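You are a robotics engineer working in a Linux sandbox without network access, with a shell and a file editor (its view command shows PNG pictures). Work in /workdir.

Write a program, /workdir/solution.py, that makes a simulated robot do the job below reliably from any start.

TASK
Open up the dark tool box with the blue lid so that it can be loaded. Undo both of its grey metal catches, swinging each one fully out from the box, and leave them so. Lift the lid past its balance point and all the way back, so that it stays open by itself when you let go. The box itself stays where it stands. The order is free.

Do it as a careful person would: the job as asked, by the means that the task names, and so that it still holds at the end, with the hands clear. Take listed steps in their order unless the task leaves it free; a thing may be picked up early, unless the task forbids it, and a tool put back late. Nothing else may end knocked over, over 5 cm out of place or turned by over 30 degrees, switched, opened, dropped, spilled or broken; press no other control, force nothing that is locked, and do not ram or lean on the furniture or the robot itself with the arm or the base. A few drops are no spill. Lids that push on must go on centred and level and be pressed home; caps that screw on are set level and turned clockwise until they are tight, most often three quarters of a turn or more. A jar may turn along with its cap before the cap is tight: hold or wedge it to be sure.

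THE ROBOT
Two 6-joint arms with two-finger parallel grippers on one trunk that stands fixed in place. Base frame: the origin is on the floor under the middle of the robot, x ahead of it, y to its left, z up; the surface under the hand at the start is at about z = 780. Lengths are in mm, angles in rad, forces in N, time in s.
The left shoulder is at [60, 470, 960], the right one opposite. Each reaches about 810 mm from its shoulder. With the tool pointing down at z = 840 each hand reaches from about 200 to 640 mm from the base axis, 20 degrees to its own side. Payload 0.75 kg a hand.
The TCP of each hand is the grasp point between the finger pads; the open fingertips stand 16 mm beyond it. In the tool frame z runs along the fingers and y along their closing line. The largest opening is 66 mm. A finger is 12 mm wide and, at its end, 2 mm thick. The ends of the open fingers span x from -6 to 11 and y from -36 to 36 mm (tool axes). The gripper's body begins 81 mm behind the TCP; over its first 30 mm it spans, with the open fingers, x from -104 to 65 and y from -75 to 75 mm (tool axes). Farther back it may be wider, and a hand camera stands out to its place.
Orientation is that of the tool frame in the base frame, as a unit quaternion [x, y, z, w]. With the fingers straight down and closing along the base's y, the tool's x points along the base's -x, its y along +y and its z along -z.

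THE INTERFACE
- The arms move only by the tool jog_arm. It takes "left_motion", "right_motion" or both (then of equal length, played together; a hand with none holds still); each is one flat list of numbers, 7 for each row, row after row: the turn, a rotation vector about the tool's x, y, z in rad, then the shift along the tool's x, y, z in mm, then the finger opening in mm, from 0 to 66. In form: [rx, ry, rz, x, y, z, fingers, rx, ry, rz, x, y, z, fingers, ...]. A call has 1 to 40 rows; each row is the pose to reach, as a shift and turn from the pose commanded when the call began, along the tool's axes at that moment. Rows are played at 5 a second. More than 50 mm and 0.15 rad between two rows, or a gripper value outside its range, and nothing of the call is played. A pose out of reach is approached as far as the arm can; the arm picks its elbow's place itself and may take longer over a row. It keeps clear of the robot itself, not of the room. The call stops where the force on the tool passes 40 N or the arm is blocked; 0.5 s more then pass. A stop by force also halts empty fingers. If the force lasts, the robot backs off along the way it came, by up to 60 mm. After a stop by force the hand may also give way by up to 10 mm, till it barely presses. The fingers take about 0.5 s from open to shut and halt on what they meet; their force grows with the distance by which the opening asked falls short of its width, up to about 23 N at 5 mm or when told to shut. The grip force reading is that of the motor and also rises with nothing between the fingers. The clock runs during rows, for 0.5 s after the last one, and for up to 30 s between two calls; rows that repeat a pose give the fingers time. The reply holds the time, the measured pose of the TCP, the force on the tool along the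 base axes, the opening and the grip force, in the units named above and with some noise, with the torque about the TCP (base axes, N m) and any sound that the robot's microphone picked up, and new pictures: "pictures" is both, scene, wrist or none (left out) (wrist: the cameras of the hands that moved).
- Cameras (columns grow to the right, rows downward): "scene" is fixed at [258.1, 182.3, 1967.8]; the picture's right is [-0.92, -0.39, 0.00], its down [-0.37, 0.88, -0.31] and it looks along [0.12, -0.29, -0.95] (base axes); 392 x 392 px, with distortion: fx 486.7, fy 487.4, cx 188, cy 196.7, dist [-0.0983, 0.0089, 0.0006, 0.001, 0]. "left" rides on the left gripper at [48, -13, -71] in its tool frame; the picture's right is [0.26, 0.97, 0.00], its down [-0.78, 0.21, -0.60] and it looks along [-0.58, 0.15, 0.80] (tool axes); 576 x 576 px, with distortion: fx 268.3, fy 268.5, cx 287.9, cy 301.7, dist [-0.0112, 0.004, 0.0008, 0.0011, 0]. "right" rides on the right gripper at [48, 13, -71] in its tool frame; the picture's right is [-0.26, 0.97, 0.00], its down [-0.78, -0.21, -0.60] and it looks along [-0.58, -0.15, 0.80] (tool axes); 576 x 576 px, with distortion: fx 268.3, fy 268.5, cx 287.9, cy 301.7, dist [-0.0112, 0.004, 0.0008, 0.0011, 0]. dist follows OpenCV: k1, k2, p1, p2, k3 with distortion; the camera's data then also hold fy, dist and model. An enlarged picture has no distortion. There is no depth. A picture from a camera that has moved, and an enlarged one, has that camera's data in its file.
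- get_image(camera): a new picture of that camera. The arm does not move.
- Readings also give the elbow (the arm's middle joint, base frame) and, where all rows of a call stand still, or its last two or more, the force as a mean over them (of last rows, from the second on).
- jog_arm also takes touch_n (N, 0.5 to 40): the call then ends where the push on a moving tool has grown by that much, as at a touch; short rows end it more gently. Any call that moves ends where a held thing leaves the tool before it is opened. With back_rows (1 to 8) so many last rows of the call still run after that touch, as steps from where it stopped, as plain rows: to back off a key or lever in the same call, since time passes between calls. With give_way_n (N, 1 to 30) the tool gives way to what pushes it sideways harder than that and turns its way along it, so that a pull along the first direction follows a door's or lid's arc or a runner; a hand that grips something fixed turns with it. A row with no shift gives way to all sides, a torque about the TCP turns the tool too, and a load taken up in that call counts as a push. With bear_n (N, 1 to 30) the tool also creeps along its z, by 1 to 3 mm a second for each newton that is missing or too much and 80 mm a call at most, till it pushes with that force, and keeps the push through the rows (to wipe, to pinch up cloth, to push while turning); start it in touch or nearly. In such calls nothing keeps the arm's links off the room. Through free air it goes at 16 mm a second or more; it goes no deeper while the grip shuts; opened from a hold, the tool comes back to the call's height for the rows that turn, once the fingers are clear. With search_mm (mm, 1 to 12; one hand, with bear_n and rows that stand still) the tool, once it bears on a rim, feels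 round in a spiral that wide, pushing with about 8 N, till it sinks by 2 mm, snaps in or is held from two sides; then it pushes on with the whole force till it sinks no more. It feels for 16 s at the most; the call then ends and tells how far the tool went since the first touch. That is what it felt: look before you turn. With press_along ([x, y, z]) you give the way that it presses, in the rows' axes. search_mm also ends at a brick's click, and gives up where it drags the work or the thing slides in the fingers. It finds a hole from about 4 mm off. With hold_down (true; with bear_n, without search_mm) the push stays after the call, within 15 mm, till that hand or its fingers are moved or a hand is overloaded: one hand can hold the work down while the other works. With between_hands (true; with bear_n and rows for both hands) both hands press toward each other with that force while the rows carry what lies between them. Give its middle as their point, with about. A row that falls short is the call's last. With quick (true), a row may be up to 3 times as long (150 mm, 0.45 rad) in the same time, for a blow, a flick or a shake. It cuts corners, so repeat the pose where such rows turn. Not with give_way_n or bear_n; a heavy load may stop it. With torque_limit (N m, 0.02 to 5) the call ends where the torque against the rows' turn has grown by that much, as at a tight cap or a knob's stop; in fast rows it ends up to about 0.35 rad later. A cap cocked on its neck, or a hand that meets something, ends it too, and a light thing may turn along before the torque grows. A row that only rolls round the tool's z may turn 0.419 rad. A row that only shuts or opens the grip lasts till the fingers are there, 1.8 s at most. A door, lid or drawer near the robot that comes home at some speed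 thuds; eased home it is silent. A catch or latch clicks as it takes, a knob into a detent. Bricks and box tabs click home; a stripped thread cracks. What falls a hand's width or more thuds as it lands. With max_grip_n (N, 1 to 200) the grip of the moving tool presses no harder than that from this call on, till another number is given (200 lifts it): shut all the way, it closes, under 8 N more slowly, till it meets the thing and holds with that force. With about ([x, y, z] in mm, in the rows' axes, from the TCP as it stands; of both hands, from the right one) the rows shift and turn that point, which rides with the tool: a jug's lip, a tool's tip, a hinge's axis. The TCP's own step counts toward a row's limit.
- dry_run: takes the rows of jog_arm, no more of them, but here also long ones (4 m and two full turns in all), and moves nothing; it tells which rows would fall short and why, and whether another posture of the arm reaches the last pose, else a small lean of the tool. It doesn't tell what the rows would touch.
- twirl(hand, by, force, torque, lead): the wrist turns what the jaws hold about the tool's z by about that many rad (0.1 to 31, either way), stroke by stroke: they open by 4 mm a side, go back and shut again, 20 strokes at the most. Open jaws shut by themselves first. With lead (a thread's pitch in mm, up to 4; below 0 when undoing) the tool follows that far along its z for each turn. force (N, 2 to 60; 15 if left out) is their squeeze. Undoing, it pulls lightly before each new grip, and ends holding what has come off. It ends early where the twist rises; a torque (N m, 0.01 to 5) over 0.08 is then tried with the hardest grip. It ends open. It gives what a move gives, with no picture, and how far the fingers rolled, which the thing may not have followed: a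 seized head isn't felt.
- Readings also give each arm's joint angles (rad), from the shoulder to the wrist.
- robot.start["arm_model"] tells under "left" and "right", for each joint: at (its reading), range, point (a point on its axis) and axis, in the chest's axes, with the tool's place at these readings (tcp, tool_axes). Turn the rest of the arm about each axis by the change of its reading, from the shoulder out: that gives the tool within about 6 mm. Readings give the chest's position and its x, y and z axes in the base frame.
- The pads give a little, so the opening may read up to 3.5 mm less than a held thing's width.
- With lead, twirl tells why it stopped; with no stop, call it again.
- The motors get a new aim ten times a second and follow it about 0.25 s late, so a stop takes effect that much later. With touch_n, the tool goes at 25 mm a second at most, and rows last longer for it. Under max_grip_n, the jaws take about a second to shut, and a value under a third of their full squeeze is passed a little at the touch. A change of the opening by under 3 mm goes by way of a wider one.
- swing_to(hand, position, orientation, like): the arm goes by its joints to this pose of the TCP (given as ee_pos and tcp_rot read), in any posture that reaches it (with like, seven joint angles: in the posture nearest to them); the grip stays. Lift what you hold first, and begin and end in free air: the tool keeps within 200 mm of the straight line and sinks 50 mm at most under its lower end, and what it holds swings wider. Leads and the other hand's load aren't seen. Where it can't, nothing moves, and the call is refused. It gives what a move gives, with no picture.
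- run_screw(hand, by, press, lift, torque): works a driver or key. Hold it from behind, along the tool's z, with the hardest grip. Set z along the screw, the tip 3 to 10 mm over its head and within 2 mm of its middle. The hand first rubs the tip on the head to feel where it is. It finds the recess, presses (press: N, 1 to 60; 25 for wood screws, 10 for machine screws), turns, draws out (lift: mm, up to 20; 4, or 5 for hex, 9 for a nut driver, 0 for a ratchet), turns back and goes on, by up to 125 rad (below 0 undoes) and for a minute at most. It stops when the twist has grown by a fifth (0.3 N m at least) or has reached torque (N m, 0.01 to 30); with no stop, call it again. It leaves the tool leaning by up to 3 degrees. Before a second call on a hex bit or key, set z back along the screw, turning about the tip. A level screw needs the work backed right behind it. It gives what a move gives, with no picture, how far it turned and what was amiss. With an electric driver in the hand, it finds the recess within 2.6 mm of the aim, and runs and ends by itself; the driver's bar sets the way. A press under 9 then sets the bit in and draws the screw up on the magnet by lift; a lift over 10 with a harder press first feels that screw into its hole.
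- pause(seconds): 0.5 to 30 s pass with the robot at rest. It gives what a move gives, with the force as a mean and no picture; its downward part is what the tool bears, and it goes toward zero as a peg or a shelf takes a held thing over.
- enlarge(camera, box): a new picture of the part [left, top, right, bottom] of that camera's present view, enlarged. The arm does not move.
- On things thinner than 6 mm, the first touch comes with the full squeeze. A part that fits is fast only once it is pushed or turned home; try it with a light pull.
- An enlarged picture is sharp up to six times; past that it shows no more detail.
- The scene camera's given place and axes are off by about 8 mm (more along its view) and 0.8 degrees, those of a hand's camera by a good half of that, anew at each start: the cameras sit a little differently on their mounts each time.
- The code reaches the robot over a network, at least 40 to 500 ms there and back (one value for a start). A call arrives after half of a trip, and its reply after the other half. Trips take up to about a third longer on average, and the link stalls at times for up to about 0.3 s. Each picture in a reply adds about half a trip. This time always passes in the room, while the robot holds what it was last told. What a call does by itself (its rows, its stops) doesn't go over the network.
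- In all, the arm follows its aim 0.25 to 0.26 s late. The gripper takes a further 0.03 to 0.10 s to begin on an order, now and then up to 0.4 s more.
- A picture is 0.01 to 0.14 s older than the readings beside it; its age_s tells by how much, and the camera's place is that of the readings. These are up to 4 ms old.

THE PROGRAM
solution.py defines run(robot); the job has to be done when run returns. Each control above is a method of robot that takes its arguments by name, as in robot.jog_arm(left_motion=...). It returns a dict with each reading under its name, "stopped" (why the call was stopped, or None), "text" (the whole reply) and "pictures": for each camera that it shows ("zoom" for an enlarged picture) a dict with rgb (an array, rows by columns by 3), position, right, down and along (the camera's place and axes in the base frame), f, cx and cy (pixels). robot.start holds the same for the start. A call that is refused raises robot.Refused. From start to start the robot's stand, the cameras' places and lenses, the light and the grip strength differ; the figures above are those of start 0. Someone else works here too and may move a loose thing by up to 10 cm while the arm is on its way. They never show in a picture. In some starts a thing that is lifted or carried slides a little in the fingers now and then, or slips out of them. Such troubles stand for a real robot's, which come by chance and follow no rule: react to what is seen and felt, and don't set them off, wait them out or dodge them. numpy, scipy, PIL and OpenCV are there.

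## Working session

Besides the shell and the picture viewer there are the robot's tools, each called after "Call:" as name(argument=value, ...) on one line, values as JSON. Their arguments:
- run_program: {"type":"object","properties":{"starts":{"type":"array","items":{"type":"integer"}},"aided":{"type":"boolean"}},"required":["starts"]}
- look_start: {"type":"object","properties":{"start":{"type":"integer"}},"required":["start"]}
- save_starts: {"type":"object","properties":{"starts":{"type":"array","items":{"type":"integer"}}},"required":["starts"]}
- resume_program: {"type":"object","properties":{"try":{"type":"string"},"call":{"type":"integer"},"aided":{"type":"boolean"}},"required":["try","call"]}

Start 0 reads:
time_s: 0.0
left_ee_pos: [300.4, 470.5, 1157.8]
left_tcp_rot: [0.0, 1.0, 0.0, -0.004]
left_ft_force: [0.4, -0.1, 0.6]
left_wrist_torque: [-0.04, 0.07, 0.03]
left_grip_width: 65.9
left_grip_force: 0.1
left_joint angles: [-0.002, -0.337, 0.0, 1.587, 0.0, 1.899, -0.002]
left_elbow: [17.0, 470.0, 1262.9]
right_ee_pos: [267.8, -231.4, 1218.2]
right_tcp_rot: [-0.001, 1.0, -0.004, -0.003]
right_ft_force: [-0.1, -0.2, 0.6]
right_wrist_torque: [0.03, 0.0, -0.03]
right_grip_width: 65.9
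right_grip_force: 0.1
right_joint angles: [0.853, 0.014, 0.0, 0.998, 0.002, 2.138, 0.85]
right_elbow: [102.0, -422.0, 1259.0]
chest position: [0.0, 0.0, 960.0]
chest axes: [[1.0, 0.0, 0.0], [0.0, 1.0, 0.0], [0.0, 0.0, 1.0]]
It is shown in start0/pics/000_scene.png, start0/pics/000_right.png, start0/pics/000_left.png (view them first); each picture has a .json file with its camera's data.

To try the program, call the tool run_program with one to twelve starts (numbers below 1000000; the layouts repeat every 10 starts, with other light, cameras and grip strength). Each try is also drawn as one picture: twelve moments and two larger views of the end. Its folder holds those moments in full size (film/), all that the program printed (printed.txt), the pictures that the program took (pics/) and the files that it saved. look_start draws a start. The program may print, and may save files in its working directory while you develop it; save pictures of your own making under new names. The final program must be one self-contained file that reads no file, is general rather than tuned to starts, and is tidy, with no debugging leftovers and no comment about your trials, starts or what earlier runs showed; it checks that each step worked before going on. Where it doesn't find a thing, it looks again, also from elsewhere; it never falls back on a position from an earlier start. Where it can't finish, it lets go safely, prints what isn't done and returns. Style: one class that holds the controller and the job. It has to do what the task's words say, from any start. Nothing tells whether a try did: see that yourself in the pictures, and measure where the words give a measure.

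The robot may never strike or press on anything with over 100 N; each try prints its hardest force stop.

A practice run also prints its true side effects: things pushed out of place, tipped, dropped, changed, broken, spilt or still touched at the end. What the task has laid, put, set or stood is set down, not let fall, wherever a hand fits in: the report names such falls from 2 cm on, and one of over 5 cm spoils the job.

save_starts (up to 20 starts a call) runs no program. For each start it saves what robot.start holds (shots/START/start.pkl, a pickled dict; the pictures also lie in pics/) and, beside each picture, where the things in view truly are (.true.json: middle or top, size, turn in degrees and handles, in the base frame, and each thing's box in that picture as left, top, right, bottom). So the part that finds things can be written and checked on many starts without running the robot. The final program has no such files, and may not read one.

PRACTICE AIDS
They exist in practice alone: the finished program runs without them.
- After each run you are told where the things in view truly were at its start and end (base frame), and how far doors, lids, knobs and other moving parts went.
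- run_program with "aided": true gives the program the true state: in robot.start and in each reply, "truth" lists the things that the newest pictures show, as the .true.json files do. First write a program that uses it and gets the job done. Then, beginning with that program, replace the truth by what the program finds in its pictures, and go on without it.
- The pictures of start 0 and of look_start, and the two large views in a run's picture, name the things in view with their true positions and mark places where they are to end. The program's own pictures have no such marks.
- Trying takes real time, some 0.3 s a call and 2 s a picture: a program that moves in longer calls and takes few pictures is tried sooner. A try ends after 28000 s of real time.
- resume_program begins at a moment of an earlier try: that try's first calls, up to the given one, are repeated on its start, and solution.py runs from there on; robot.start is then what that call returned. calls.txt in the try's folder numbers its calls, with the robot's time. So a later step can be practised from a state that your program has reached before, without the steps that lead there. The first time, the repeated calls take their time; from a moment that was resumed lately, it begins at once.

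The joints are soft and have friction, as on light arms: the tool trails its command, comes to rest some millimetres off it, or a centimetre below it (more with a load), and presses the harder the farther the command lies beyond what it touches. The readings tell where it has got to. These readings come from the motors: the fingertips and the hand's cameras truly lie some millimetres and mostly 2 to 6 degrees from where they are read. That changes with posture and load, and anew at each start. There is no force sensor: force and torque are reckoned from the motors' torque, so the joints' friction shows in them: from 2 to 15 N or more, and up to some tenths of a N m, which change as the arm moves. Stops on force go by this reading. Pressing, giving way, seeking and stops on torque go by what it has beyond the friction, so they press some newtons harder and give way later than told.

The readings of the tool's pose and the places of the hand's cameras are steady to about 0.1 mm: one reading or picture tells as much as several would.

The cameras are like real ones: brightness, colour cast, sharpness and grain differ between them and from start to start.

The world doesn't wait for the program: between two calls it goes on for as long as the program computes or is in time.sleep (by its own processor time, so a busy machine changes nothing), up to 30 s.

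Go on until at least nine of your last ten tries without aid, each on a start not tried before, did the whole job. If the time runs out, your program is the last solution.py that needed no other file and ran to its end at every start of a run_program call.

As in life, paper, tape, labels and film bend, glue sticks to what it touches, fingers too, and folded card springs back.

```bash
cd /workdir; ls -laR . | head -50; cat start0/pics/*.json; nproc; python3 -V
```

```text
.:
total 16
drwxr-xr-x  4 agent agent 4096 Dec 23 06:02 .
drwxr-xr-x 22 root  root  4096 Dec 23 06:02 ..
drwxr-xr-x  2 agent agent 4096 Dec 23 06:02 pics
drwxr-xr-x  3 agent agent 4096 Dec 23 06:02 start0

./pics:
total 8
drwxr-xr-x 2 agent agent 4096 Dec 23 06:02 .
drwxr-xr-x 4 agent agent 4096 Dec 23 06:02 ..

./start0:
total 12
drwxr-xr-x 3 agent agent 4096 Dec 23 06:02 .
drwxr-xr-x 4 agent agent 4096 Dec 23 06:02 ..
drwxr-xr-x 2 agent agent 4096 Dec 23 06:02 pics

./start0/pics:
total 1104
drwxr-xr-x 2 agent agent   4096 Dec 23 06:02 .
drwxr-xr-x 3 agent agent   4096 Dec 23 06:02 ..
-rw-r--r-- 1 agent agent    273 Jan  1  1970 000_left.json
-rw-r--r-- 1 agent agent 485998 Jan  1  1970 000_left.png
-rw-r--r-- 1 agent agent    276 Jan  1  1970 000_right.json
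-rw-r--r-- 1 agent agent 402370 Jan  1  1970 000_right.png
-rw-r--r-- 1 agent agent    274 Jan  1  1970 000_scene.json
-rw-r--r-- 1 agent agent 213542 Jan  1  1970 000_scene.png
{"position": [251.9, 458.3, 1229.0], "right": [-0.2561, 0.9667, 0.0004], "down": [0.7796, 0.2063, 0.5914], "along": [0.5715, 0.1517, -0.8064], "f": 268.3, "cx": 287.9, "cy": 301.7, "fy": 268.5, "dist": [-0.0112, 0.004, 0.0008, 0.0011, 0], "model": "radial", "age_s": 0.054}{"position": [220.1, -218.7, 1289.6], "right": [0.2541, 0.9672, -0.0086], "down": [0.7803, -0.1998, 0.5927], "along": [0.5714, -0.1573, -0.8054], "f": 268.3, "cx": 287.9, "cy": 301.7, "fy": 268.5, "dist": [-0.0112, 0.004, 0.0008, 0.0011, 0], "model": "radial", "age_s": 0.049}{"position": [258.1, 182.3, 1967.8], "right": [-0.9226, -0.3857, 0.0], "down": [-0.3665, 0.8768, -0.3114], "along": [0.1201, -0.2873, -0.9503], "f": 486.7, "cx": 188.0, "cy": 196.7, "fy": 487.4, "dist": [-0.0983, 0.0089, 0.0006, 0.001, 0], "model": "radial", "age_s": 0.054}2
Python 3.13.15
```

View /workdir/start0/pics/000_scene.png

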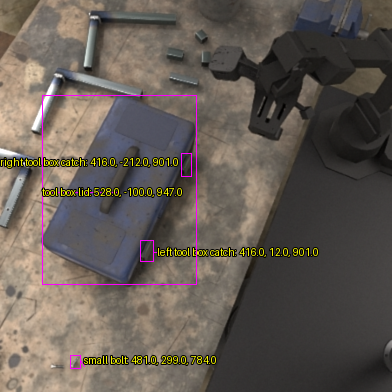

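View /workdir/start0/pics/000_right.png

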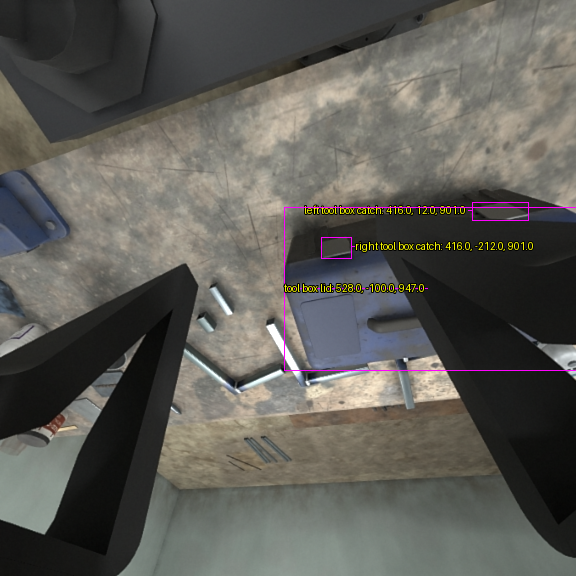

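View /workdir/start0/pics/000_left.png

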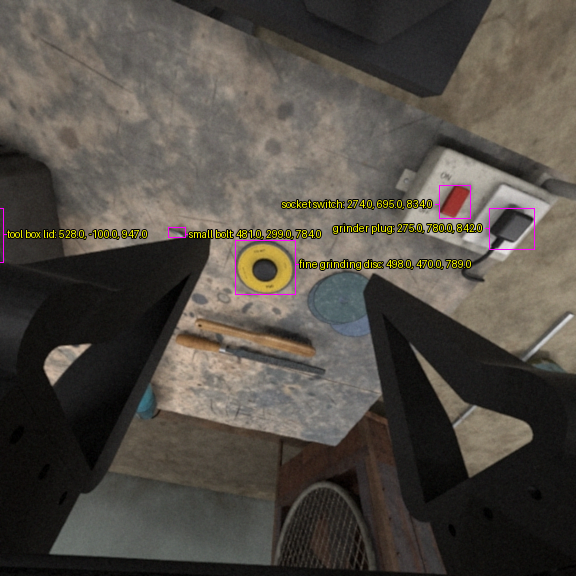

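Call:
save_starts(starts=[0,1,2,3,4,5,6,7,8,9,10,11,12,13,14,15,16,17,18,19])

```text
shots/0: start.pkl, pics/000_scene.true.json, pics/000_right.true.json, pics/000_left.true.json
shots/1: start.pkl, pics/000_scene.true.json, pics/000_right.true.json, pics/000_left.true.json
shots/2: start.pkl, pics/000_scene.true.json, pics/000_right.true.json, pics/000_left.true.json
shots/3: start.pkl, pics/000_scene.true.json, pics/000_right.true.json, pics/000_left.true.json
shots/4: start.pkl, pics/000_scene.true.json, pics/000_right.true.json, pics/000_left.true.json
shots/5: start.pkl, pics/000_scene.true.json, pics/000_right.true.json, pics/000_left.true.json
shots/6: start.pkl, pics/000_scene.true.json, pics/000_right.true.json, pics/000_left.true.json
shots/7: start.pkl, pics/000_scene.true.json, pics/000_right.true.json, pics/000_left.true.json
shots/8: start.pkl, pics/000_scene.true.json, pics/000_right.true.json, pics/000_left.true.json
shots/9: start.pkl, pics/000_scene.true.json, pics/000_right.true.json, pics/000_left.true.json
shots/10: start.pkl, pics/000_scene.true.json, pics/000_right.true.json, pics/000_left.true.json
shots/11: start.pkl, pics/000_scene.true.json, pics/000_right.true.json, pics/000_left.true.json
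shots/12: start.pkl, pics/000_scene.true.json, pics/000_right.true.json, pics/000_left.true.json
shots/13: start.pkl, pics/000_scene.true.json, pics/000_right.true.json, pics/000_left.true.json
shots/14: start.pkl, pics/000_scene.true.json, pics/000_right.true.json, pics/000_left.true.json
shots/15: start.pkl, pics/000_scene.true.json, pics/000_right.true.json, pics/000_left.true.json
shots/16: start.pkl, pics/000_scene.true.json, pics/000_right.true.json, pics/000_left.true.json
shots/17: start.pkl, pics/000_scene.true.json, pics/000_right.true.json, pics/000_left.true.json
shots/18: start.pkl, pics/000_scene.true.json, pics/000_right.true.json, pics/000_left.true.json
shots/19: start.pkl, pics/000_scene.true.json, pics/000_right.true.json, pics/000_left.true.json
```

```bash
cd /workdir; ls shots/0 shots/0/pics; cat shots/0/pics/000_scene.true.json; echo; python3 -c "
import pickle,pprint
d=pickle.load(open('shots/0/start.pkl','rb'))
for k,v in d.items():
    if k=='pictures':
        for c,p in v.items(): print(c,{a:(b if a!='rgb' else b.shape) for a,b in p.items()})
    else: print(k); pprint.pprint(v,width=200)
"
```

```text
shots/0:
pics
start.pkl

shots/0/pics:
000_left.json
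000_left.png
000_left.true.json
000_right.json
000_right.png
000_right.true.json
000_scene.json
000_scene.png
000_scene.true.json
{"time_s": 0.0, "things": [{"name": "left tool box catch", "centre": [416.0, 12.0, 901.0], "handles": [[414.0, 12.0, 926.0]], "moves": "turns", "axis": [0.0, -1.0, 0.0], "pivot": [419.0, 12.0, 882.0], "now": 0.0, "shut_open": [0.0, 90.0], "box": [140, 240, 153, 261]}, {"name": "right tool box catch", "centre": [416.0, -212.0, 901.0], "handles": [[414.0, -212.0, 926.0]], "moves": "turns", "axis": [0.0, -1.0, 0.0], "pivot": [419.0, -212.0, 882.0], "now": 0.0, "shut_open": [0.0, 90.0], "box": [181, 153, 191, 176]}, {"name": "tool box lid", "centre": [528.0, -100.0, 947.0], "handles": [[423.0, -100.0, 910.0]], "moves": "turns", "axis": [0.0, 1.0, 0.0], "pivot": [636.0, -100.0, 904.0], "now": -0.0, "shut_open": [0.0, 105.0], "box": [42, 95, 196, 284]}, {"name": "socket switch", "centre": [274.0, 695.0, 834.0], "moves": "turns", "axis": [0.0, -1.0, 0.0], "pivot": [275.0, 695.0, 831.0], "now": 10.0, "shut_open": [-10.0, 10.0]}, {"name": "fine grinding disc", "centre": [498.0, 470.0, 789.0], "size": [115.0, 115.0, 18.0], "yaw": 120.0, "tilt": 180, "foot_top_z": [780.0, 798.0]}, {"name": "grinder plug", "centre": [275.0, 780.0, 842.0], "size": [36.0, 40.0, 43.0], "yaw": 90.0, "tilt": 0, "foot_top_z": [820.0, 863.0]}, {"name": "small bolt", "centre": [481.0, 299.0, 784.0], "size": [11.0, 10.0, 29.0], "yaw": 170.0, "tilt": 85, "foot_top_z": [778.0, 790.0], "box": [70, 355, 80, 368]}]}
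stopped
None
text
('time_s: 0.0\n'
 'left_ee_pos: [300.4, 470.5, 1157.8]\n'
 'left_tcp_rot: [0.0, 1.0, 0.0, -0.004]\n'
 'left_ft_force: [0.4, -0.1, 0.6]\n'
 'left_wrist_torque: [-0.04, 0.07, 0.03]\n'
 'left_grip_width: 65.9\n'
 'left_grip_force: 0.1\n'
 'left_joint angles: [-0.002, -0.337, 0.0, 1.587, 0.0, 1.899, -0.002]\n'
 'left_elbow: [17.0, 470.0, 1262.9]\n'
 'right_ee_pos: [267.8, -231.4, 1218.2]\n'
 'right_tcp_rot: [-0.001, 1.0, -0.004, -0.003]\n'
 'right_ft_force: [-0.1, -0.2, 0.6]\n'
 'right_wrist_torque: [0.03, 0.0, -0.03]\n'
 'right_grip_width: 65.9\n'
 'right_grip_force: 0.1\n'
 'right_joint angles: [0.853, 0.014, 0.0, 0.998, 0.002, 2.138, 0.85]\n'
 'right_elbow: [102.0, -422.0, 1259.0]\n'
 'chest position: [0.0, 0.0, 960.0]\n'
 'chest axes: [[1.0, 0.0, 0.0], [0.0, 1.0, 0.0], [0.0, 0.0, 1.0]]')
time_s
0.0
left_ee_pos
[300.4, 470.5, 1157.8]
left_tcp_rot
[0.0, 1.0, 0.0, -0.004]
left_ft_force
[0.4, -0.1, 0.6]
left_wrist_torque
[-0.04, 0.07, 0.03]
left_grip_width
65.9
left_grip_force
0.1
left_joint angles
[-0.002, -0.337, 0.0, 1.587, 0.0, 1.899, -0.002]
left_elbow
[17.0, 470.0, 1262.9]
right_ee_pos
[267.8, -231.4, 1218.2]
right_tcp_rot
[-0.001, 1.0, -0.004, -0.003]
right_ft_force
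[-0.1, -0.2, 0.6]
right_wrist_torque
[0.03, 0.0, -0.03]
right_grip_width
65.9
right_grip_force
0.1
right_joint angles
[0.853, 0.014, 0.0, 0.998, 0.002, 2.138, 0.85]
right_elbow
[102.0, -422.0, 1259.0]
chest position
[0.0, 0.0, 960.0]
chest axes
[[1.0, 0.0, 0.0], [0.0, 1.0, 0.0], [0.0, 0.0, 1.0]]
scene {'position': array([ 258.1,  182.3, 1967.8]), 'right': array([-0.9226, -0.3857,  0.    ]), 'down': array([-0.3665,  0.8768, -0.3114]), 'along': array([ 0.1201, -0.2873, -0.9503]), 'f': 486.7, 'cx': 188.0, 'cy': 196.7, 'fy': 487.4, 'dist': array([-0.0983,  0.0089,  0.0006,  0.001 ,  0.    ]), 'model': 'radial', 'age_s': 0.054, 'rgb': (392, 392, 3)}
right {'position': array([ 220.1, -218.7, 1289.6]), 'right': array([ 0.2541,  0.9672, -0.0086]), 'down': array([ 0.7803, -0.1998,  0.5927]), 'along': array([ 0.5714, -0.1573, -0.8054]), 'f': 268.3, 'cx': 287.9, 'cy': 301.7, 'fy': 268.5, 'dist': array([-0.0112,  0.004 ,  0.0008,  0.0011,  0.    ]), 'model': 'radial', 'age_s': 0.049, 'rgb': (576, 576, 3)}
left {'position': array([ 251.9,  458.3, 1229. ]), 'right': array([-2.561e-01,  9.667e-01,  4.000e-04]), 'down': array([0.7796, 0.2063, 0.5914]), 'along': array([ 0.5715,  0.1517, -0.8064]), 'f': 268.3, 'cx': 287.9, 'cy': 301.7, 'fy': 268.5, 'dist': array([-0.0112,  0.004 ,  0.0008,  0.0011,  0.    ]), 'model': 'radial', 'age_s': 0.054, 'rgb': (576, 576, 3)}
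arm_model
{'left': {'at': [-0.00209, -0.33702, 0.0, 1.58668, 0.00035, 1.89909, -0.00244],
          'axis': [[0.0, 0.0, -1.0], [-0.0021, 1.0, 0.0], [0.0, 0.0, 0.0], [-0.0021, 1.0, 0.0], [-0.9489, -0.002, -0.3157], [-0.002, 1.0, -0.0004], [0.0071, 0.0004, 1.0]],
          'point': [[60.0, 470.0, -48.0], [60.0, 470.0, 0.0], [60.0, 470.0, 0.0], [17.0, 469.9, 302.8], [206.8, 470.3, 366.0], [301.6, 470.5, 397.5], [300.9, 470.5, 292.8]],
          'range': [[-3.05433, 3.05433], [-1.81514, 1.22173], [0.0, 0.0], [0.03491, 3.10669], [-3.05433, 3.05433], [-1.8326, 2.19911], [-3.05433, 3.05433]],
          'slides': [False, False, False, False, False, False, False],
          'tcp': [300.3, 470.4, 197.8],
          'tool_axes': [[-1.0, -0.0004, 0.0063], [-0.0004, 1.0, -0.0004], [-0.0063, -0.0004, -1.0]]},
 'right': {'at': [0.85294, 0.01431, 0.0, 0.99868, 0.00175, 2.13803, 0.85085],
           'axis': [[0.0, 0.0, 1.0], [-0.7533, 0.6577, 0.0], [0.0, 0.0, 0.0], [-0.7533, 0.6577, 0.0], [0.5581, 0.6391, 0.5292], [-0.7539, 0.657, 0.0015], [-0.0074, -0.0062, -1.0]],
           'point': [[60.0, -470.0, -48.1], [60.0, -470.0, 0.0], [60.0, -470.0, 0.0], [102.0, -421.9, 299.1], [213.6, -294.1, 405.0], [269.4, -230.2, 457.9], [268.6, -230.8, 353.1]],
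           'range': [[-3.05433, 3.05433], [-1.81514, 1.22173], [0.0, 0.0], [0.03491, 3.10669], [-3.05433, 3.05433], [-1.8326, 2.19911], [-3.05433, 3.05433]],
           'slides': [False, False, False, False, False, False, False],
           'tcp': [268.0, -231.4, 258.1],
           'tool_axes': [[-1.0, -0.0023, 0.0067], [-0.0024, 1.0, -0.0062], [-0.0066, -0.0062, -1.0]]}}
```

```bash
cd /workdir; python3 -c "
import json,pickle
for s in range(20):
    d=pickle.load(open(f'shots/{s}/start.pkl','rb'))
    print(s,d['left_ee_pos'],d['right_ee_pos'],d['pictures']['scene']['position'], d['chest position'])
    seen={}
    for c in ['scene','right','left']:
        t=json.load(open(f'shots/{s}/pics/000_{c}.true.json'))
        t=t if isinstance(t,list) else t.get('things',t)
        for o in t:
            if 'tool box' in str(o): print('   ',c,o)
" | cut -c1-330 | head -70
python3 -c "
from PIL import Image
for cam,sz in [('scene',392),('right',392),('left',392)]:
    W=Image.new('RGB',(5*sz,4*sz))
    for s in range(20):
        W.paste(Image.open(f'/workdir/shots/{s}/pics/000_{cam}.png').resize((sz,sz)),((s%5)*sz,(s//5)*sz))
    W.save(f'/workdir/m_{cam}.png')
"
```

```text
0 [300.4, 470.5, 1157.8] [267.8, -231.4, 1218.2] [ 258.1  182.3 1967.8] [0.0, 0.0, 960.0]
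    scene {'name': 'left tool box catch', 'centre': [416.0, 12.0, 901.0], 'handles': [[414.0, 12.0, 926.0]], 'moves': 'turns', 'axis': [0.0, -1.0, 0.0], 'pivot': [419.0, 12.0, 882.0], 'now': 0.0, 'shut_open': [0.0, 90.0], 'box': [140, 240, 153, 261]}
    scene {'name': 'right tool box catch', 'centre': [416.0, -212.0, 901.0], 'handles': [[414.0, -212.0, 926.0]], 'moves': 'turns', 'axis': [0.0, -1.0, 0.0], 'pivot': [419.0, -212.0, 882.0], 'now': 0.0, 'shut_open': [0.0, 90.0], 'box': [181, 153, 191, 176]}
    scene {'name': 'tool box lid', 'centre': [528.0, -100.0, 947.0], 'handles': [[423.0, -100.0, 910.0]], 'moves': 'turns', 'axis': [0.0, 1.0, 0.0], 'pivot': [636.0, -100.0, 904.0], 'now': -0.0, 'shut_open': [0.0, 105.0], 'box': [42, 95, 196, 284]}
    right {'name': 'left tool box catch', 'centre': [416.0, 12.0, 901.0], 'handles': [[414.0, 12.0, 926.0]], 'moves': 'turns', 'axis': [0.0, -1.0, 0.0], 'pivot': [419.0, 12.0, 882.0], 'now': 0.0, 'shut_open': [0.0, 90.0], 'box': [472, 202, 528, 220]}
    right {'name': 'right tool box catch', 'centre': [416.0, -212.0, 901.0], 'handles': [[414.0, -212.0, 926.0]], 'moves': 'turns', 'axis': [0.0, -1.0, 0.0], 'pivot': [419.0, -212.0, 882.0], 'now': 0.0, 'shut_open': [0.0, 90.0], 'box': [321, 237, 351, 258]}
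    right {'name': 'tool box lid', 'centre': [528.0, -100.0, 947.0], 'handles': [[423.0, -100.0, 910.0]], 'moves': 'turns', 'axis': [0.0, 1.0, 0.0], 'pivot': [636.0, -100.0, 904.0], 'now': -0.0, 'shut_open': [0.0, 105.0], 'box': [284, 207, 592, 370]}
    left {'name': 'left tool box catch', 'centre': [416.0, 12.0, 901.0], 'handles': [[414.0, 12.0, 926.0]], 'moves': 'turns', 'axis': [0.0, -1.0, 0.0], 'pivot': [419.0, 12.0, 882.0], 'now': 0.0, 'shut_open': [0.0, 90.0]}
    left {'name': 'right tool box catch', 'centre': [416.0, -212.0, 901.0], 'handles': [[414.0, -212.0, 926.0]], 'moves': 'turns', 'axis': [0.0, -1.0, 0.0], 'pivot': [419.0, -212.0, 882.0], 'now': 0.0, 'shut_open': [0.0, 90.0]}
    left {'name': 'tool box lid', 'centre': [528.0, -100.0, 947.0], 'handles': [[423.0, -100.0, 910.0]], 'moves': 'turns', 'axis': [0.0, 1.0, 0.0], 'pivot': [636.0, -100.0, 904.0], 'now': -0.0, 'shut_open': [0.0, 105.0], 'box': [-15, 208, 3, 262]}
1 [300.6, 469.7, 1158.1] [284.9, -211.4, 1218.1] [ 224.    91.  1966.5] [-0.2, 0.0, 959.9]
    scene {'name': 'left tool box catch', 'centre': [466.0, 12.0, 901.0], 'handles': [[464.0, 12.0, 926.0]], 'moves': 'turns', 'axis': [0.0, -1.0, 0.0], 'pivot': [469.0, 12.0, 882.0], 'now': 0.0, 'shut_open': [0.0, 90.0], 'box': [134, 228, 149, 245]}
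    scene {'name': 'right tool box catch', 'centre': [466.0, -212.0, 901.0], 'handles': [[464.0, -212.0, 926.0]], 'moves': 'turns', 'axis': [0.0, -1.0, 0.0], 'pivot': [469.0, -212.0, 882.0], 'now': 0.0, 'shut_open': [0.0, 90.0], 'box': [199, 169, 213, 187]}
    scene {'name': 'tool box lid', 'centre': [578.0, -100.0, 947.0], 'handles': [[473.0, -100.0, 910.0]], 'moves': 'turns', 'axis': [0.0, 1.0, 0.0], 'pivot': [686.0, -100.0, 904.0], 'now': -0.0, 'shut_open': [0.0, 105.0], 'box': [58, 98, 225, 256]}
    right {'name': 'left tool box catch', 'centre': [466.0, 12.0, 901.0], 'handles': [[464.0, 12.0, 926.0]], 'moves': 'turns', 'axis': [0.0, -1.0, 0.0], 'pivot': [469.0, 12.0, 882.0], 'now': 0.0, 'shut_open': [0.0, 90.0], 'box': [453, 233, 471, 238]}
    right {'name': 'right tool box catch', 'centre': [466.0, -212.0, 901.0], 'handles': [[464.0, -212.0, 926.0]], 'moves': 'turns', 'axis': [0.0, -1.0, 0.0], 'pivot': [469.0, -212.0, 882.0], 'now': 0.0, 'shut_open': [0.0, 90.0], 'box': [301, 262, 327, 284]}
    right {'name': 'tool box lid', 'centre': [578.0, -100.0, 947.0], 'handles': [[473.0, -100.0, 910.0]], 'moves': 'turns', 'axis': [0.0, 1.0, 0.0], 'pivot': [686.0, -100.0, 904.0], 'now': -0.0, 'shut_open': [0.0, 105.0], 'box': [265, 240, 520, 383]}
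    left {'name': 'left tool box catch', 'centre': [466.0, 12.0, 901.0], 'handles': [[464.0, 12.0, 926.0]], 'moves': 'turns', 'axis': [0.0, -1.0, 0.0], 'pivot': [469.0, 12.0, 882.0], 'now': 0.0, 'shut_open': [0.0, 90.0]}
    left {'name': 'right tool box catch', 'centre': [466.0, -212.0, 901.0], 'handles': [[464.0, -212.0, 926.0]], 'moves': 'turns', 'axis': [0.0, -1.0, 0.0], 'pivot': [469.0, -212.0, 882.0], 'now': 0.0, 'shut_open': [0.0, 90.0]}
    left {'name': 'tool box lid', 'centre': [578.0, -100.0, 947.0], 'handles': [[473.0, -100.0, 910.0]], 'moves': 'turns', 'axis': [0.0, 1.0, 0.0], 'pivot': [686.0, -100.0, 904.0], 'now': -0.0, 'shut_open': [0.0, 105.0], 'box': [-15, 331, 13, 361]}
2 [300.6, 470.2, 1158.4] [300.5, -470.5, 1157.7] [ 444.7  -82.3 2046.6] [0.0, 0.1, 959.9]
    scene {'name': 'left tool box catch', 'centre': [466.0, 62.0, 901.0], 'handles': [[464.0, 62.0, 926.0]], 'moves': 'turns', 'axis': [0.0, -1.0, 0.0], 'pivot': [469.0, 62.0, 882.0], 'now': 0.0, 'shut_open': [0.0, 90.0], 'box': [217, 180, 229, 199]}
    scene {'name': 'right tool box catch', 'centre': [466.0, -162.0, 901.0], 'handles': [[464.0, -162.0, 926.0]], 'moves': 'turns', 'axis': [0.0, -1.0, 0.0], 'pivot': [469.0, -162.0, 882.0], 'now': 0.0, 'shut_open': [0.0, 90.0], 'box': [172, 267, 185, 286]}
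    scene {'name': 'tool box lid', 'centre': [578.0, -50.0, 947.0], 'handles': [[473.0, -50.0, 910.0]], 'moves': 'turns', 'axis': [0.0, 1.0, 0.0], 'pivot': [686.0, -50.0, 904.0], 'now': -0.0, 'shut_open': [0.0, 105.0], 'box': [166, 158, 324, 356]}
    right {'name': 'left tool box catch', 'centre': [466.0, 62.0, 901.0], 'handles': [[464.0, 62.0, 926.0]], 'moves': 'turns', 'axis': [0.0, -1.0, 0.0], 'pivot': [469.0, 62.0, 882.0], 'now': 0.0, 'shut_open': [0.0, 90.0]}
    right {'name': 'right tool box catch', 'centre': [466.0, -162.0, 901.0], 'handles': [[464.0, -162.0, 926.0]], 'moves': 'turns', 'axis': [0.0, -1.0, 0.0], 'pivot': [469.0, -162.0, 882.0], 'now': 0.0, 'shut_open': [0.0, 90.0]}
    right {'name': 'tool box lid', 'centre': [578.0, -50.0, 947.0], 'handles': [[473.0, -50.0, 910.0]], 'moves': 'turns', 'axis': [0.0, 1.0, 0.0], 'pivot': [686.0, -50.0, 904.0], 'now': -0.0, 'shut_open': [0.0, 105.0], 'box': [443, 288, 593, 382]}
    left {'name': 'left tool box catch', 'centre': [466.0, 62.0, 901.0], 'handles': [[464.0, 62.0, 926.0]], 'moves': 'turns', 'axis': [0.0, -1.0, 0.0], 'pivot': [469.0, 62.0, 882.0], 'now': 0.0, 'shut_open': [0.0, 90.0]}
    left {'name': 'right tool box catch', 'centre': [466.0, -162.0, 901.0], 'handles': [[464.0, -162.0, 926.0]], 'moves': 'turns', 'axis': [0.0, -1.0, 0.0], 'pivot': [469.0, -162.0, 882.0], 'now': 0.0, 'shut_open': [0.0, 90.0]}
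    left {'name': 'tool box lid', 'centre': [578.0, -50.0, 947.0], 'handles': [[473.0, -50.0, 910.0]], 'moves': 'turns', 'axis': [0.0, 1.0, 0.0], 'pivot': [686.0, -50.0, 904.0], 'now': -0.0, 'shut_open': [0.0, 105.0], 'box': [-15, 222, 50, 345]}
3 [300.2, 470.0, 1158.0] [300.4, -470.1, 1158.0] [  51.1 -177.5 1975.7] [0.1, -0.1, 960.2]
    scene {'name': 'left tool box catch', 'centre': [416.0, 12.0, 901.0], 'handles': [[414.0, 12.0, 926.0]], 'moves': 'turns', 'axis': [0.0, -1.0, 0.0], 'pivot': [419.0, 12.0, 882.0], 'now': 0.0, 'shut_open': [0.0, 90.0], 'box': [91, 233, 110, 242]}
    scene {'name': 'right tool box catch', 'centre': [416.0, -212.0, 901.0], 'handles': [[414.0, -212.0, 926.0]], 'moves': 'turns', 'axis': [0.0, -1.0, 0.0], 'pivot': [419.0, -212.0, 882.0], 'now': 0.0, 'shut_open': [0.0, 90.0], 'box': [178, 228, 194, 237]}
    scene {'name': 'tool box lid', 'centre': [528.0, -100.0, 947.0], 'handles': [[423.0, -100.0, 910.0]], 'moves': 'turns', 'axis': [0.0, 1.0, 0.0], 'pivot': [636.0, -100.0, 904.0], 'now': -0.0, 'shut_open': [0.0, 105.0], 'box': [64, 150, 219, 236]}
    right {'name': 'left tool box catch', 'centre': [416.0, 12.0, 901.0], 'handles': [[414.0, 12.0, 926.0]], 'moves': 'turns', 'axis': [0.0, -1.0, 0.0], 'pivot': [419.0, 12.0, 882.0], 'now': 0.0, 'shut_open': [0.0, 90.0]}
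    right {'name': 'right tool box catch', 'centre': [416.0, -212.0, 901.0], 'handles': [[414.0, -212.0, 926.0]], 'moves': 'turns', 'axis': [0.0, -1.0, 0.0], 'pivot': [419.0, -212.0, 882.0], 'now': 0.0, 'shut_open': [0.0, 90.0], 'box': [503, 185, 578, 212]}
    right {'name': 'tool box lid', 'centre': [528.0, -100.0, 947.0], 'handles': [[423.0, -100.0, 910.0]], 'moves': 'turns', 'axis': [0.0, 1.0, 0.0], 'pivot': [636.0, -100.0, 904.0], 'now': -0.0, 'shut_open': [0.0, 105.0], 'box': [469, 193, 593, 349]}
    left {'name': 'left tool box catch', 'centre': [416.0, 12.0, 901.0], 'handles': [[414.0, 12.0, 926.0]], 'moves': 'turns', 'axis': [0.0, -1.0, 0.0], 'pivot': [419.0, 12.0, 882.0], 'now': 0.0, 'shut_open': [0.0, 90.0]}
    left {'name': 'right tool box catch', 'centre': [416.0, -212.0, 901.0], 'handles': [[414.0, -212.0, 926.0]], 'moves': 'turns', 'axis': [0.0, -1.0, 0.0], 'pivot': [419.0, -212.0, 882.0], 'now': 0.0, 'shut_open': [0.0, 90.0]}
    left {'name': 'tool box lid', 'centre': [528.0, -100.0, 947.0], 'handles': [[423.0, -100.0, 910.0]], 'moves': 'turns', 'axis': [0.0, 1.0, 0.0], 'pivot': [636.0, -100.0, 904.0], 'now': -0.0, 'shut_open': [0.0, 105.0]}
4 [300.4, 469.8, 1158.2] [288.3, -207.7, 1217.7] [  82.5  106.7 1922.4] [-0.0, -0.1, 960.1]
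    scene {'name': 'left tool box catch', 'centre': [466.0, 12.0, 901.0], 'handles': [[464.0, 12.0, 926.0]], 'moves': 'turns', 'axis': [0.0, -1.0, 0.0], 'pivot': [469.0, 12.0, 882.0], 'now': 0.0, 'shut_open': [0.0, 90.0], 'box': [222, 218, 236, 225]}
    scene {'name': 'right tool box catch', 'centre': [466.0, -212.0, 901.0], 'handles': [[464.0, -212.0, 926.0]], 'moves': 'turns', 'axis': [0.0, -1.0, 0.0], 'pivot': [469.0, -212.0, 882.0], 'now': 0.0, 'shut_open': [0.0, 90.0], 'box': [289, 219, 306, 227]}
    scene {'name': 'tool box lid', 'centre': [578.0, -100.0, 947.0], 'handles': [[473.0, -100.0, 910.0]], 'moves': 'turns', 'axis': [0.0, 1.0, 0.0], 'pivot': [686.0, -100.0, 904.0], 'now': -0.0, 'shut_open': [0.0, 105.0], 'box': [202, 156, 327, 221]}
    right {'name': 'left tool box catch', 'centre': [466.0, 12.0, 901.0], 'handles': [[464.0, 12.0, 926.0]], 'moves': 'turns', 'axis': [0.0, -1.0, 0.0], 'pivot': [469.0, 12.0, 882.0], 'now': 0.0, 'shut_open': [0.0, 90.0], 'box': [447, 229, 494, 251]}
    right {'name': 'right tool box catch', 'centre': [466.0, -212.0, 901.0], 'handles': [[464.0, -212.0, 926.0]], 'moves': 'turns', 'axis': [0.0, -1.0, 0.0], 'pivot': [469.0, -212.0, 882.0], 'now': 0.0, 'shut_open': [0.0, 90.0], 'box': [308, 260, 335, 282]}
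    right {'name': 'tool box lid', 'centre': [578.0, -100.0, 947.0], 'handles': [[473.0, -100.0, 910.0]], 'moves': 'turns', 'axis': [0.0, 1.0, 0.0], 'pivot': [686.0, -100.0, 904.0], 'now': -0.0, 'shut_open': [0.0, 105.0], 'box': [273, 234, 552, 382]}
    left {'name': 'left tool box catch', 'centre': [466.0, 12.0, 901.0], 'handles': [[464.0, 12.0, 926.0]], 'moves': 'turns', 'axis': [0.0, -1.0, 0.0], 'pivot': [469.0, 12.0, 882.0], 'now': 0.0, 'shut_open': [0.0, 90.0]}
    left {'name': 'right tool box catch', 'centre': [466.0, -212.0, 901.0], 'handles': [[464.0, -212.0, 926.0]], 'moves': 'turns', 'axis': [0.0, -1.0, 0.0], 'pivot': [469.0, -212.0, 882.0], 'now': 0.0, 'shut_open': [0.0, 90.0]}
    left {'name': 'tool box lid', 'centre': [578.0, -100.0, 947.0], 'handles': [[473.0, -100.0, 910.0]], 'moves': 'turns', 'axis': [0.0, 1.0, 0.0], 'pivot': [686.0, -100.0, 904.0], 'now': -0.0, 'shut_open': [0.0, 105.0]}
5 [300.0, 469.9, 1157.9] [300.4, -469.9, 1158.3] [ 199.6  -34.6 2030.3] [0.0, 0.2, 960.0]
    scene {'name': 'left tool box catch', 'centre': [466.0, 62.0, 901.0], 'handles': [[464.0, 62.0, 926.0]], 'moves': 'turns', 'axis': [0.0, -1.0, 0.0], 'pivot': [469.0, 62.0, 882.0], 'now': 0.0, 'shut_open': [0.0, 90.0], 'box': [141, 211, 158, 218]}
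    scene {'name': 'right tool box catch', 'centre': [466.0, -162.0, 901.0], 'handles': [[464.0, -162.0, 926.0]], 'moves': 'turns', 'axis': [0.0, -1.0, 0.0], 'pivot': [469.0, -162.0, 882.0], 'now': 0.0, 'shut_open': [0.0, 90.0], 'box': [232, 211, 250, 218]}
    scene {'name': 'tool box lid', 'centre': [578.0, -50.0, 947.0], 'handles': [[473.0, -50.0, 910.0]], 'moves': 'turns', 'axis': [0.0, 1.0, 0.0], 'pivot': [686.0, -50.0, 904.0], 'now': -0.0, 'shut_open': [0.0, 105.0], 'box': [113, 127, 277, 213]}
    right {'name': 'left tool box catch', 'centre': [466.0, 62.0, 901.0], 'handles': [[464.0, 62.0, 926.0]], 'moves': 'turns', 'axis': [0.0, -1.0, 0.0], 'pivot': [469.0, 62.0, 882.0], 'now': 0.0, 'shut_open': [0.0, 90.0]}
    right {'name': 'right tool box catch', 'centre': [466.0, -162.0, 901.0], 'handles': [[464.0, -162.0, 926.0]], 'moves': 'turns', 'axis': [0.0, -1.0, 0.0], 'pivot': [469.0, -162.0, 882.0], 'now': 0.0, 'shut_open': [0.0, 90.0], 'box': [539, 226, 593, 249]}
    right {'name': 'tool box lid', 'centre': [578.0, -50.0, 947.0], 'handles': [[473.0, -50.0, 910.0]], 'moves': 'turns', 'axis': [0.0, 1.0, 0.0], 'pivot': [686.0, -50.0, 904.0], 'now': -0.0, 'shut_open': [0.0, 105.0], 'box': [534, 243, 593, 377]}
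    left {'name': 'left tool box catch', 'centre': [466.0, 62.0, 901.0], 'handles': [[464.0, 62.0, 926.0]], 'moves': 'turns', 'axis': [0.0, -1.0, 0.0], 'pivot': [469.0, 62.0, 882.0], 'now': 0.0, 'shut_open': [0.0, 90.0]}
    left {'name': 'right tool box catch', 'centre': [466.0, -162.0, 901.0], 'handles': [[464.0, -162.0, 926.0]], 'moves': 'turns', 'axis': [0.0, -1.0, 0.0], 'pivot': [469.0, -162.0, 882.0], 'now': 0.0, 'shut_open': [0.0, 90.0]}
    left {'name': 'tool box lid', 'centre': [578.0, -50.0, 947.0], 'handles': [[473.0, -50.0, 910.0]], 'moves': 'turns', 'axis': [0.0, 1.0, 0.0], 'pivot': [686.0, -50.0, 904.0], 'now': -0.0, 'shut_open': [0.0, 105.0], 'box': [-15, 339, 32, 364]}
6 [300.6, 470.3, 1157.6] [291.8, -201.7, 1217.8] [ 103.3  210.4 1943.6] [0.0, 0.0, 960.1]
    scene {'name': 'left tool box catch', 'centre': [416.0, 12.0, 901.0], 'handles': [[414.0, 12.0, 926.0]], 'moves': 'turns', 'axis': [0.0, -1.0, 0.0], 'pivot': [419.0, 12.0, 882.0], 'now': 0.0, 'shut_open': [0.0, 90.0], 'box': [132, 236, 147, 255]}
    scene {'name': 'right tool box catch', 'centre': [416.0, -212.0, 901.0], 'handles': [[414.0, -212.0, 926.0]], 'moves': 'turns', 'axis': [0.0, -1.0, 0.0], 'pivot': [419.0, -212.0, 882.0], 'now': 0.0, 'shut_open': [0.0, 90.0], 'box': [193, 171, 206, 191]}
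    scene {'name': 'tool box lid', 'centre': [528.0, -100.0, 947.0], 'handles': [[423.0, -100.0, 910.0]], 'moves': 'turns', 'axis': [0.0, 1.0, 0.0], 'pivot': [636.0, -100.0, 904.0], 'now': -0.0, 'shut_open': [0.0, 105.0], 'box': [50, 106, 217, 268]}
    right {'name': 'left tool box catch', 'centre': [416.0, 12.0, 901.0], 'handles': [[414.0, 12.0, 926.0]], 'moves': 'turns', 'axis': [0.0, -1.0, 0.0], 'pivot': [419.0, 12.0, 882.0], 'now': 0.0, 'shut_open': [0.0, 90.0], 'box': [425, 177, 474, 201]}
    right {'name': 'right tool box catch', 'centre': [416.0, -212.0, 901.0], 'handles': [[414.0, -212.0, 926.0]], 'moves': 'turns', 'axis': [0.0, -1.0, 0.0], 'pivot': [419.0, -212.0, 882.0], 'now': 0.0, 'shut_open': [0.0, 90.0], 'box': [282, 223, 309, 246]}
    right {'name': 'tool box lid', 'centre': [528.0, -100.0, 947.0], 'handles': [[423.0, -100.0, 910.0]], 'moves': 'turns', 'axis': [0.0, 1.0, 0.0], 'pivot': [636.0, -100.0, 904.0], 'now': -0.0, 'shut_open': [0.0, 105.0], 'box': [246, 178, 535, 355]}
    left {'name': 'left tool box catch', 'centre': [416.0, 12.0, 901.0], 'handles': [[414.0, 12.0, 926.0]], 'moves': 'turns', 'axis': [0.0, -1.0, 0.0], 'pivot': [419.0, 12.0, 882.0], 'now': 0.0, 'shut_open': [0.0, 90.0]}
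    left {'name': 'right tool box catch', 'centre': [416.0, -212.0, 901.0], 'handles': [[414.0, -212.0, 926.0]], 'moves': 'turns', 'axis': [0.0, -1.0, 0.0], 'pivot': [419.0, -212.0, 882.0], 'now': 0.0, 'shut_open': [0.0, 90.0]}
    left {'name': 'tool box lid', 'centre': [528.0, -100.0, 947.0], 'handles': [[423.0, -100.0, 910.0]], 'moves': 'turns', 'axis': [0.0, 1.0, 0.0], 'pivot': [636.0, -100.0, 904.0], 'now': -0.0, 'shut_open': [0.0, 105.0], 'box': [-15, 239, -5, 259]}Traceback (most recent call last):
  File "<string>", line 11, in <module>
    if 'tool box' in str(o): print('   ',c,o)
                             ~~~~~^^^^^^^^^^^
BrokenPipeError: [Errno 32] Broken pipe
```

```bash
cd /workdir; python3 -c "
import json,pickle
for s in range(20):
    d=pickle.load(open(f'shots/{s}/start.pkl','rb'))
    t=json.load(open(f'shots/{s}/pics/000_scene.true.json'))['things']
    print(s,d['left_ee_pos'],d['right_ee_pos'],d['pictures']['scene']['position'],d['pictures']['scene']['f'],d['pictures']['right']['f'],[(o['pivot'],o['axis'],o['now']) for o in t if 'lid' in o['name']], [o['now'] for o in t if 'catch' in o['name']])
for s in range(10):
    t=json.load(open(f'shots/{s}/pics/000_scene.true.json'))['things']
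    print(s,[(o['name'],o['centre']) for o in t if 'tool box' not in o['name']])
"
```

```text
0 [300.4, 470.5, 1157.8] [267.8, -231.4, 1218.2] [ 258.1  182.3 1967.8] 486.7 268.3 [([636.0, -100.0, 904.0], [0.0, 1.0, 0.0], -0.0)] [0.0, 0.0]
1 [300.6, 469.7, 1158.1] [284.9, -211.4, 1218.1] [ 224.    91.  1966.5] 440.4 268.3 [([686.0, -100.0, 904.0], [0.0, 1.0, 0.0], -0.0)] [0.0, 0.0]
2 [300.6, 470.2, 1158.4] [300.5, -470.5, 1157.7] [ 444.7  -82.3 2046.6] 486.7 268.3 [([686.0, -50.0, 904.0], [0.0, 1.0, 0.0], -0.0)] [0.0, 0.0]
3 [300.2, 470.0, 1158.0] [300.4, -470.1, 1158.0] [  51.1 -177.5 1975.7] 430.8 268.3 [([636.0, -100.0, 904.0], [0.0, 1.0, 0.0], -0.0)] [0.0, 0.0]
4 [300.4, 469.8, 1158.2] [288.3, -207.7, 1217.7] [  82.5  106.7 1922.4] 333.2 268.3 [([686.0, -100.0, 904.0], [0.0, 1.0, 0.0], -0.0)] [0.0, 0.0]
5 [300.0, 469.9, 1157.9] [300.4, -469.9, 1158.3] [ 199.6  -34.6 2030.3] 467.3 268.3 [([686.0, -50.0, 904.0], [0.0, 1.0, 0.0], -0.0)] [0.0, 0.0]
6 [300.6, 470.3, 1157.6] [291.8, -201.7, 1217.8] [ 103.3  210.4 1943.6] 462.8 268.3 [([636.0, -100.0, 904.0], [0.0, 1.0, 0.0], -0.0)] [0.0, 0.0]
7 [300.4, 470.1, 1157.7] [300.5, -469.9, 1157.9] [  73.8  -38.3 1991.2] 283.4 268.3 [([686.0, -100.0, 904.0], [0.0, 1.0, 0.0], -0.0)] [0.0, 0.0]
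8 [300.2, 469.6, 1158.4] [300.4, -470.5, 1157.9] [  92.   104.  1992.3] 395.0 268.3 [([686.0, -50.0, 904.0], [0.0, 1.0, 0.0], -0.0)] [0.0, 0.0]
9 [300.5, 470.1, 1158.1] [300.4, -469.9, 1158.3] [ 498.    76.  2047.5] 486.7 268.3 [([686.0, -100.0, 904.0], [0.0, 1.0, 0.0], -0.0)] [0.0, 0.0]
10 [300.5, 470.5, 1157.9] [278.0, -219.3, 1218.2] [ -81.1   76.1 2246.9] 467.6 268.3 [([636.0, -100.0, 904.0], [0.0, 1.0, 0.0], -0.0)] [0.0, 0.0]
11 [300.5, 469.8, 1157.8] [287.5, -207.9, 1218.2] [ 262.6  -51.8 1955.2] 413.8 268.3 [([686.0, -100.0, 904.0], [0.0, 1.0, 0.0], -0.0)] [0.0, 0.0]
12 [300.6, 470.3, 1158.2] [300.6, -470.2, 1157.6] [  39.9  -28.4 1975.2] 282.1 268.3 [([686.0, -50.0, 904.0], [0.0, 1.0, 0.0], -0.0)] [0.0, 0.0]
13 [299.6, 469.8, 1158.0] [280.2, -218.0, 1217.8] [-102.9  269.6 2234.9] 486.7 268.3 [([636.0, -100.0, 904.0], [0.0, 1.0, 0.0], -0.0)] [0.0, 0.0]
14 [300.5, 469.8, 1158.2] [300.7, -470.1, 1158.1] [  79.8   71.9 1991.8] 288.3 268.3 [([686.0, -100.0, 904.0], [0.0, 1.0, 0.0], -0.0)] [0.0, 0.0]
15 [300.1, 470.1, 1158.1] [300.4, -470.0, 1158.3] [ 230.5   13.4 2037.4] 457.7 268.3 [([686.0, -50.0, 904.0], [0.0, 1.0, 0.0], -0.0)] [0.0, 0.0]
16 [300.6, 470.2, 1157.8] [290.6, -204.2, 1218.6] [ 281.9   22.6 1976.4] 486.7 268.3 [([636.0, -100.0, 904.0], [0.0, 1.0, 0.0], -0.0)] [0.0, 0.0]
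17 [299.9, 470.0, 1157.8] [279.2, -219.3, 1218.3] [ 660.6  173.6 1944. ] 335.6 268.3 [([686.0, -100.0, 904.0], [0.0, 1.0, 0.0], -0.0)] [0.0, 0.0]
18 [300.4, 469.9, 1158.5] [300.4, -470.3, 1157.8] [  41.   -42.9 1977. ] 282.9 268.3 [([686.0, -50.0, 904.0], [0.0, 1.0, 0.0], -0.0)] [0.0, 0.0]
19 [300.4, 469.8, 1158.0] [300.2, -469.8, 1158.4] [ 178.8 -287.1 1979.7] 486.7 268.3 [([686.0, -100.0, 904.0], [0.0, 1.0, 0.0], -0.0)] [0.0, 0.0]
0 [('socket switch', [274.0, 695.0, 834.0]), ('fine grinding disc', [498.0, 470.0, 789.0]), ('grinder plug', [275.0, 780.0, 842.0]), ('small bolt', [481.0, 299.0, 784.0])]
1 [('socket switch', [324.0, 695.0, 834.0]), ('grinder plug', [325.0, 780.0, 842.0]), ('fine grinding disc', [548.0, 470.0, 789.0])]
2 [('socket switch', [324.0, 745.0, 834.0]), ('vice jaw', [248.0, -760.0, 850.0])]
3 [('socket switch', [274.0, 695.0, 834.0]), ('fine grinding disc', [498.0, 470.0, 789.0]), ('tube offcut', [510.0, -570.0, 792.0]), ('grinder plug', [275.0, 780.0, 842.0]), ('spigot tube', [540.0, -485.0, 790.0]), ('small bolt', [481.0, 299.0, 784.0])]
4 [('socket switch', [324.0, 695.0, 834.0]), ('grinder plug', [325.0, 780.0, 842.0]), ('fine grinding disc', [548.0, 470.0, 789.0])]
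5 [('socket switch', [324.0, 745.0, 834.0]), ('vice jaw', [248.0, -760.0, 850.0]), ('fine grinding disc', [548.0, 520.0, 789.0])]
6 [('socket switch', [274.0, 695.0, 834.0]), ('fine grinding disc', [498.0, 470.0, 789.0]), ('grinder plug', [275.0, 780.0, 842.0]), ('small bolt', [481.0, 299.0, 784.0])]
7 [('socket switch', [324.0, 695.0, 834.0]), ('grinder plug', [325.0, 780.0, 842.0]), ('fine grinding disc', [548.0, 470.0, 789.0])]
8 [('socket switch', [324.0, 745.0, 834.0]), ('vice jaw', [248.0, -760.0, 850.0])]
9 [('socket switch', [324.0, 695.0, 834.0]), ('grinder plug', [325.0, 780.0, 842.0]), ('fine grinding disc', [548.0, 470.0, 789.0])]
```

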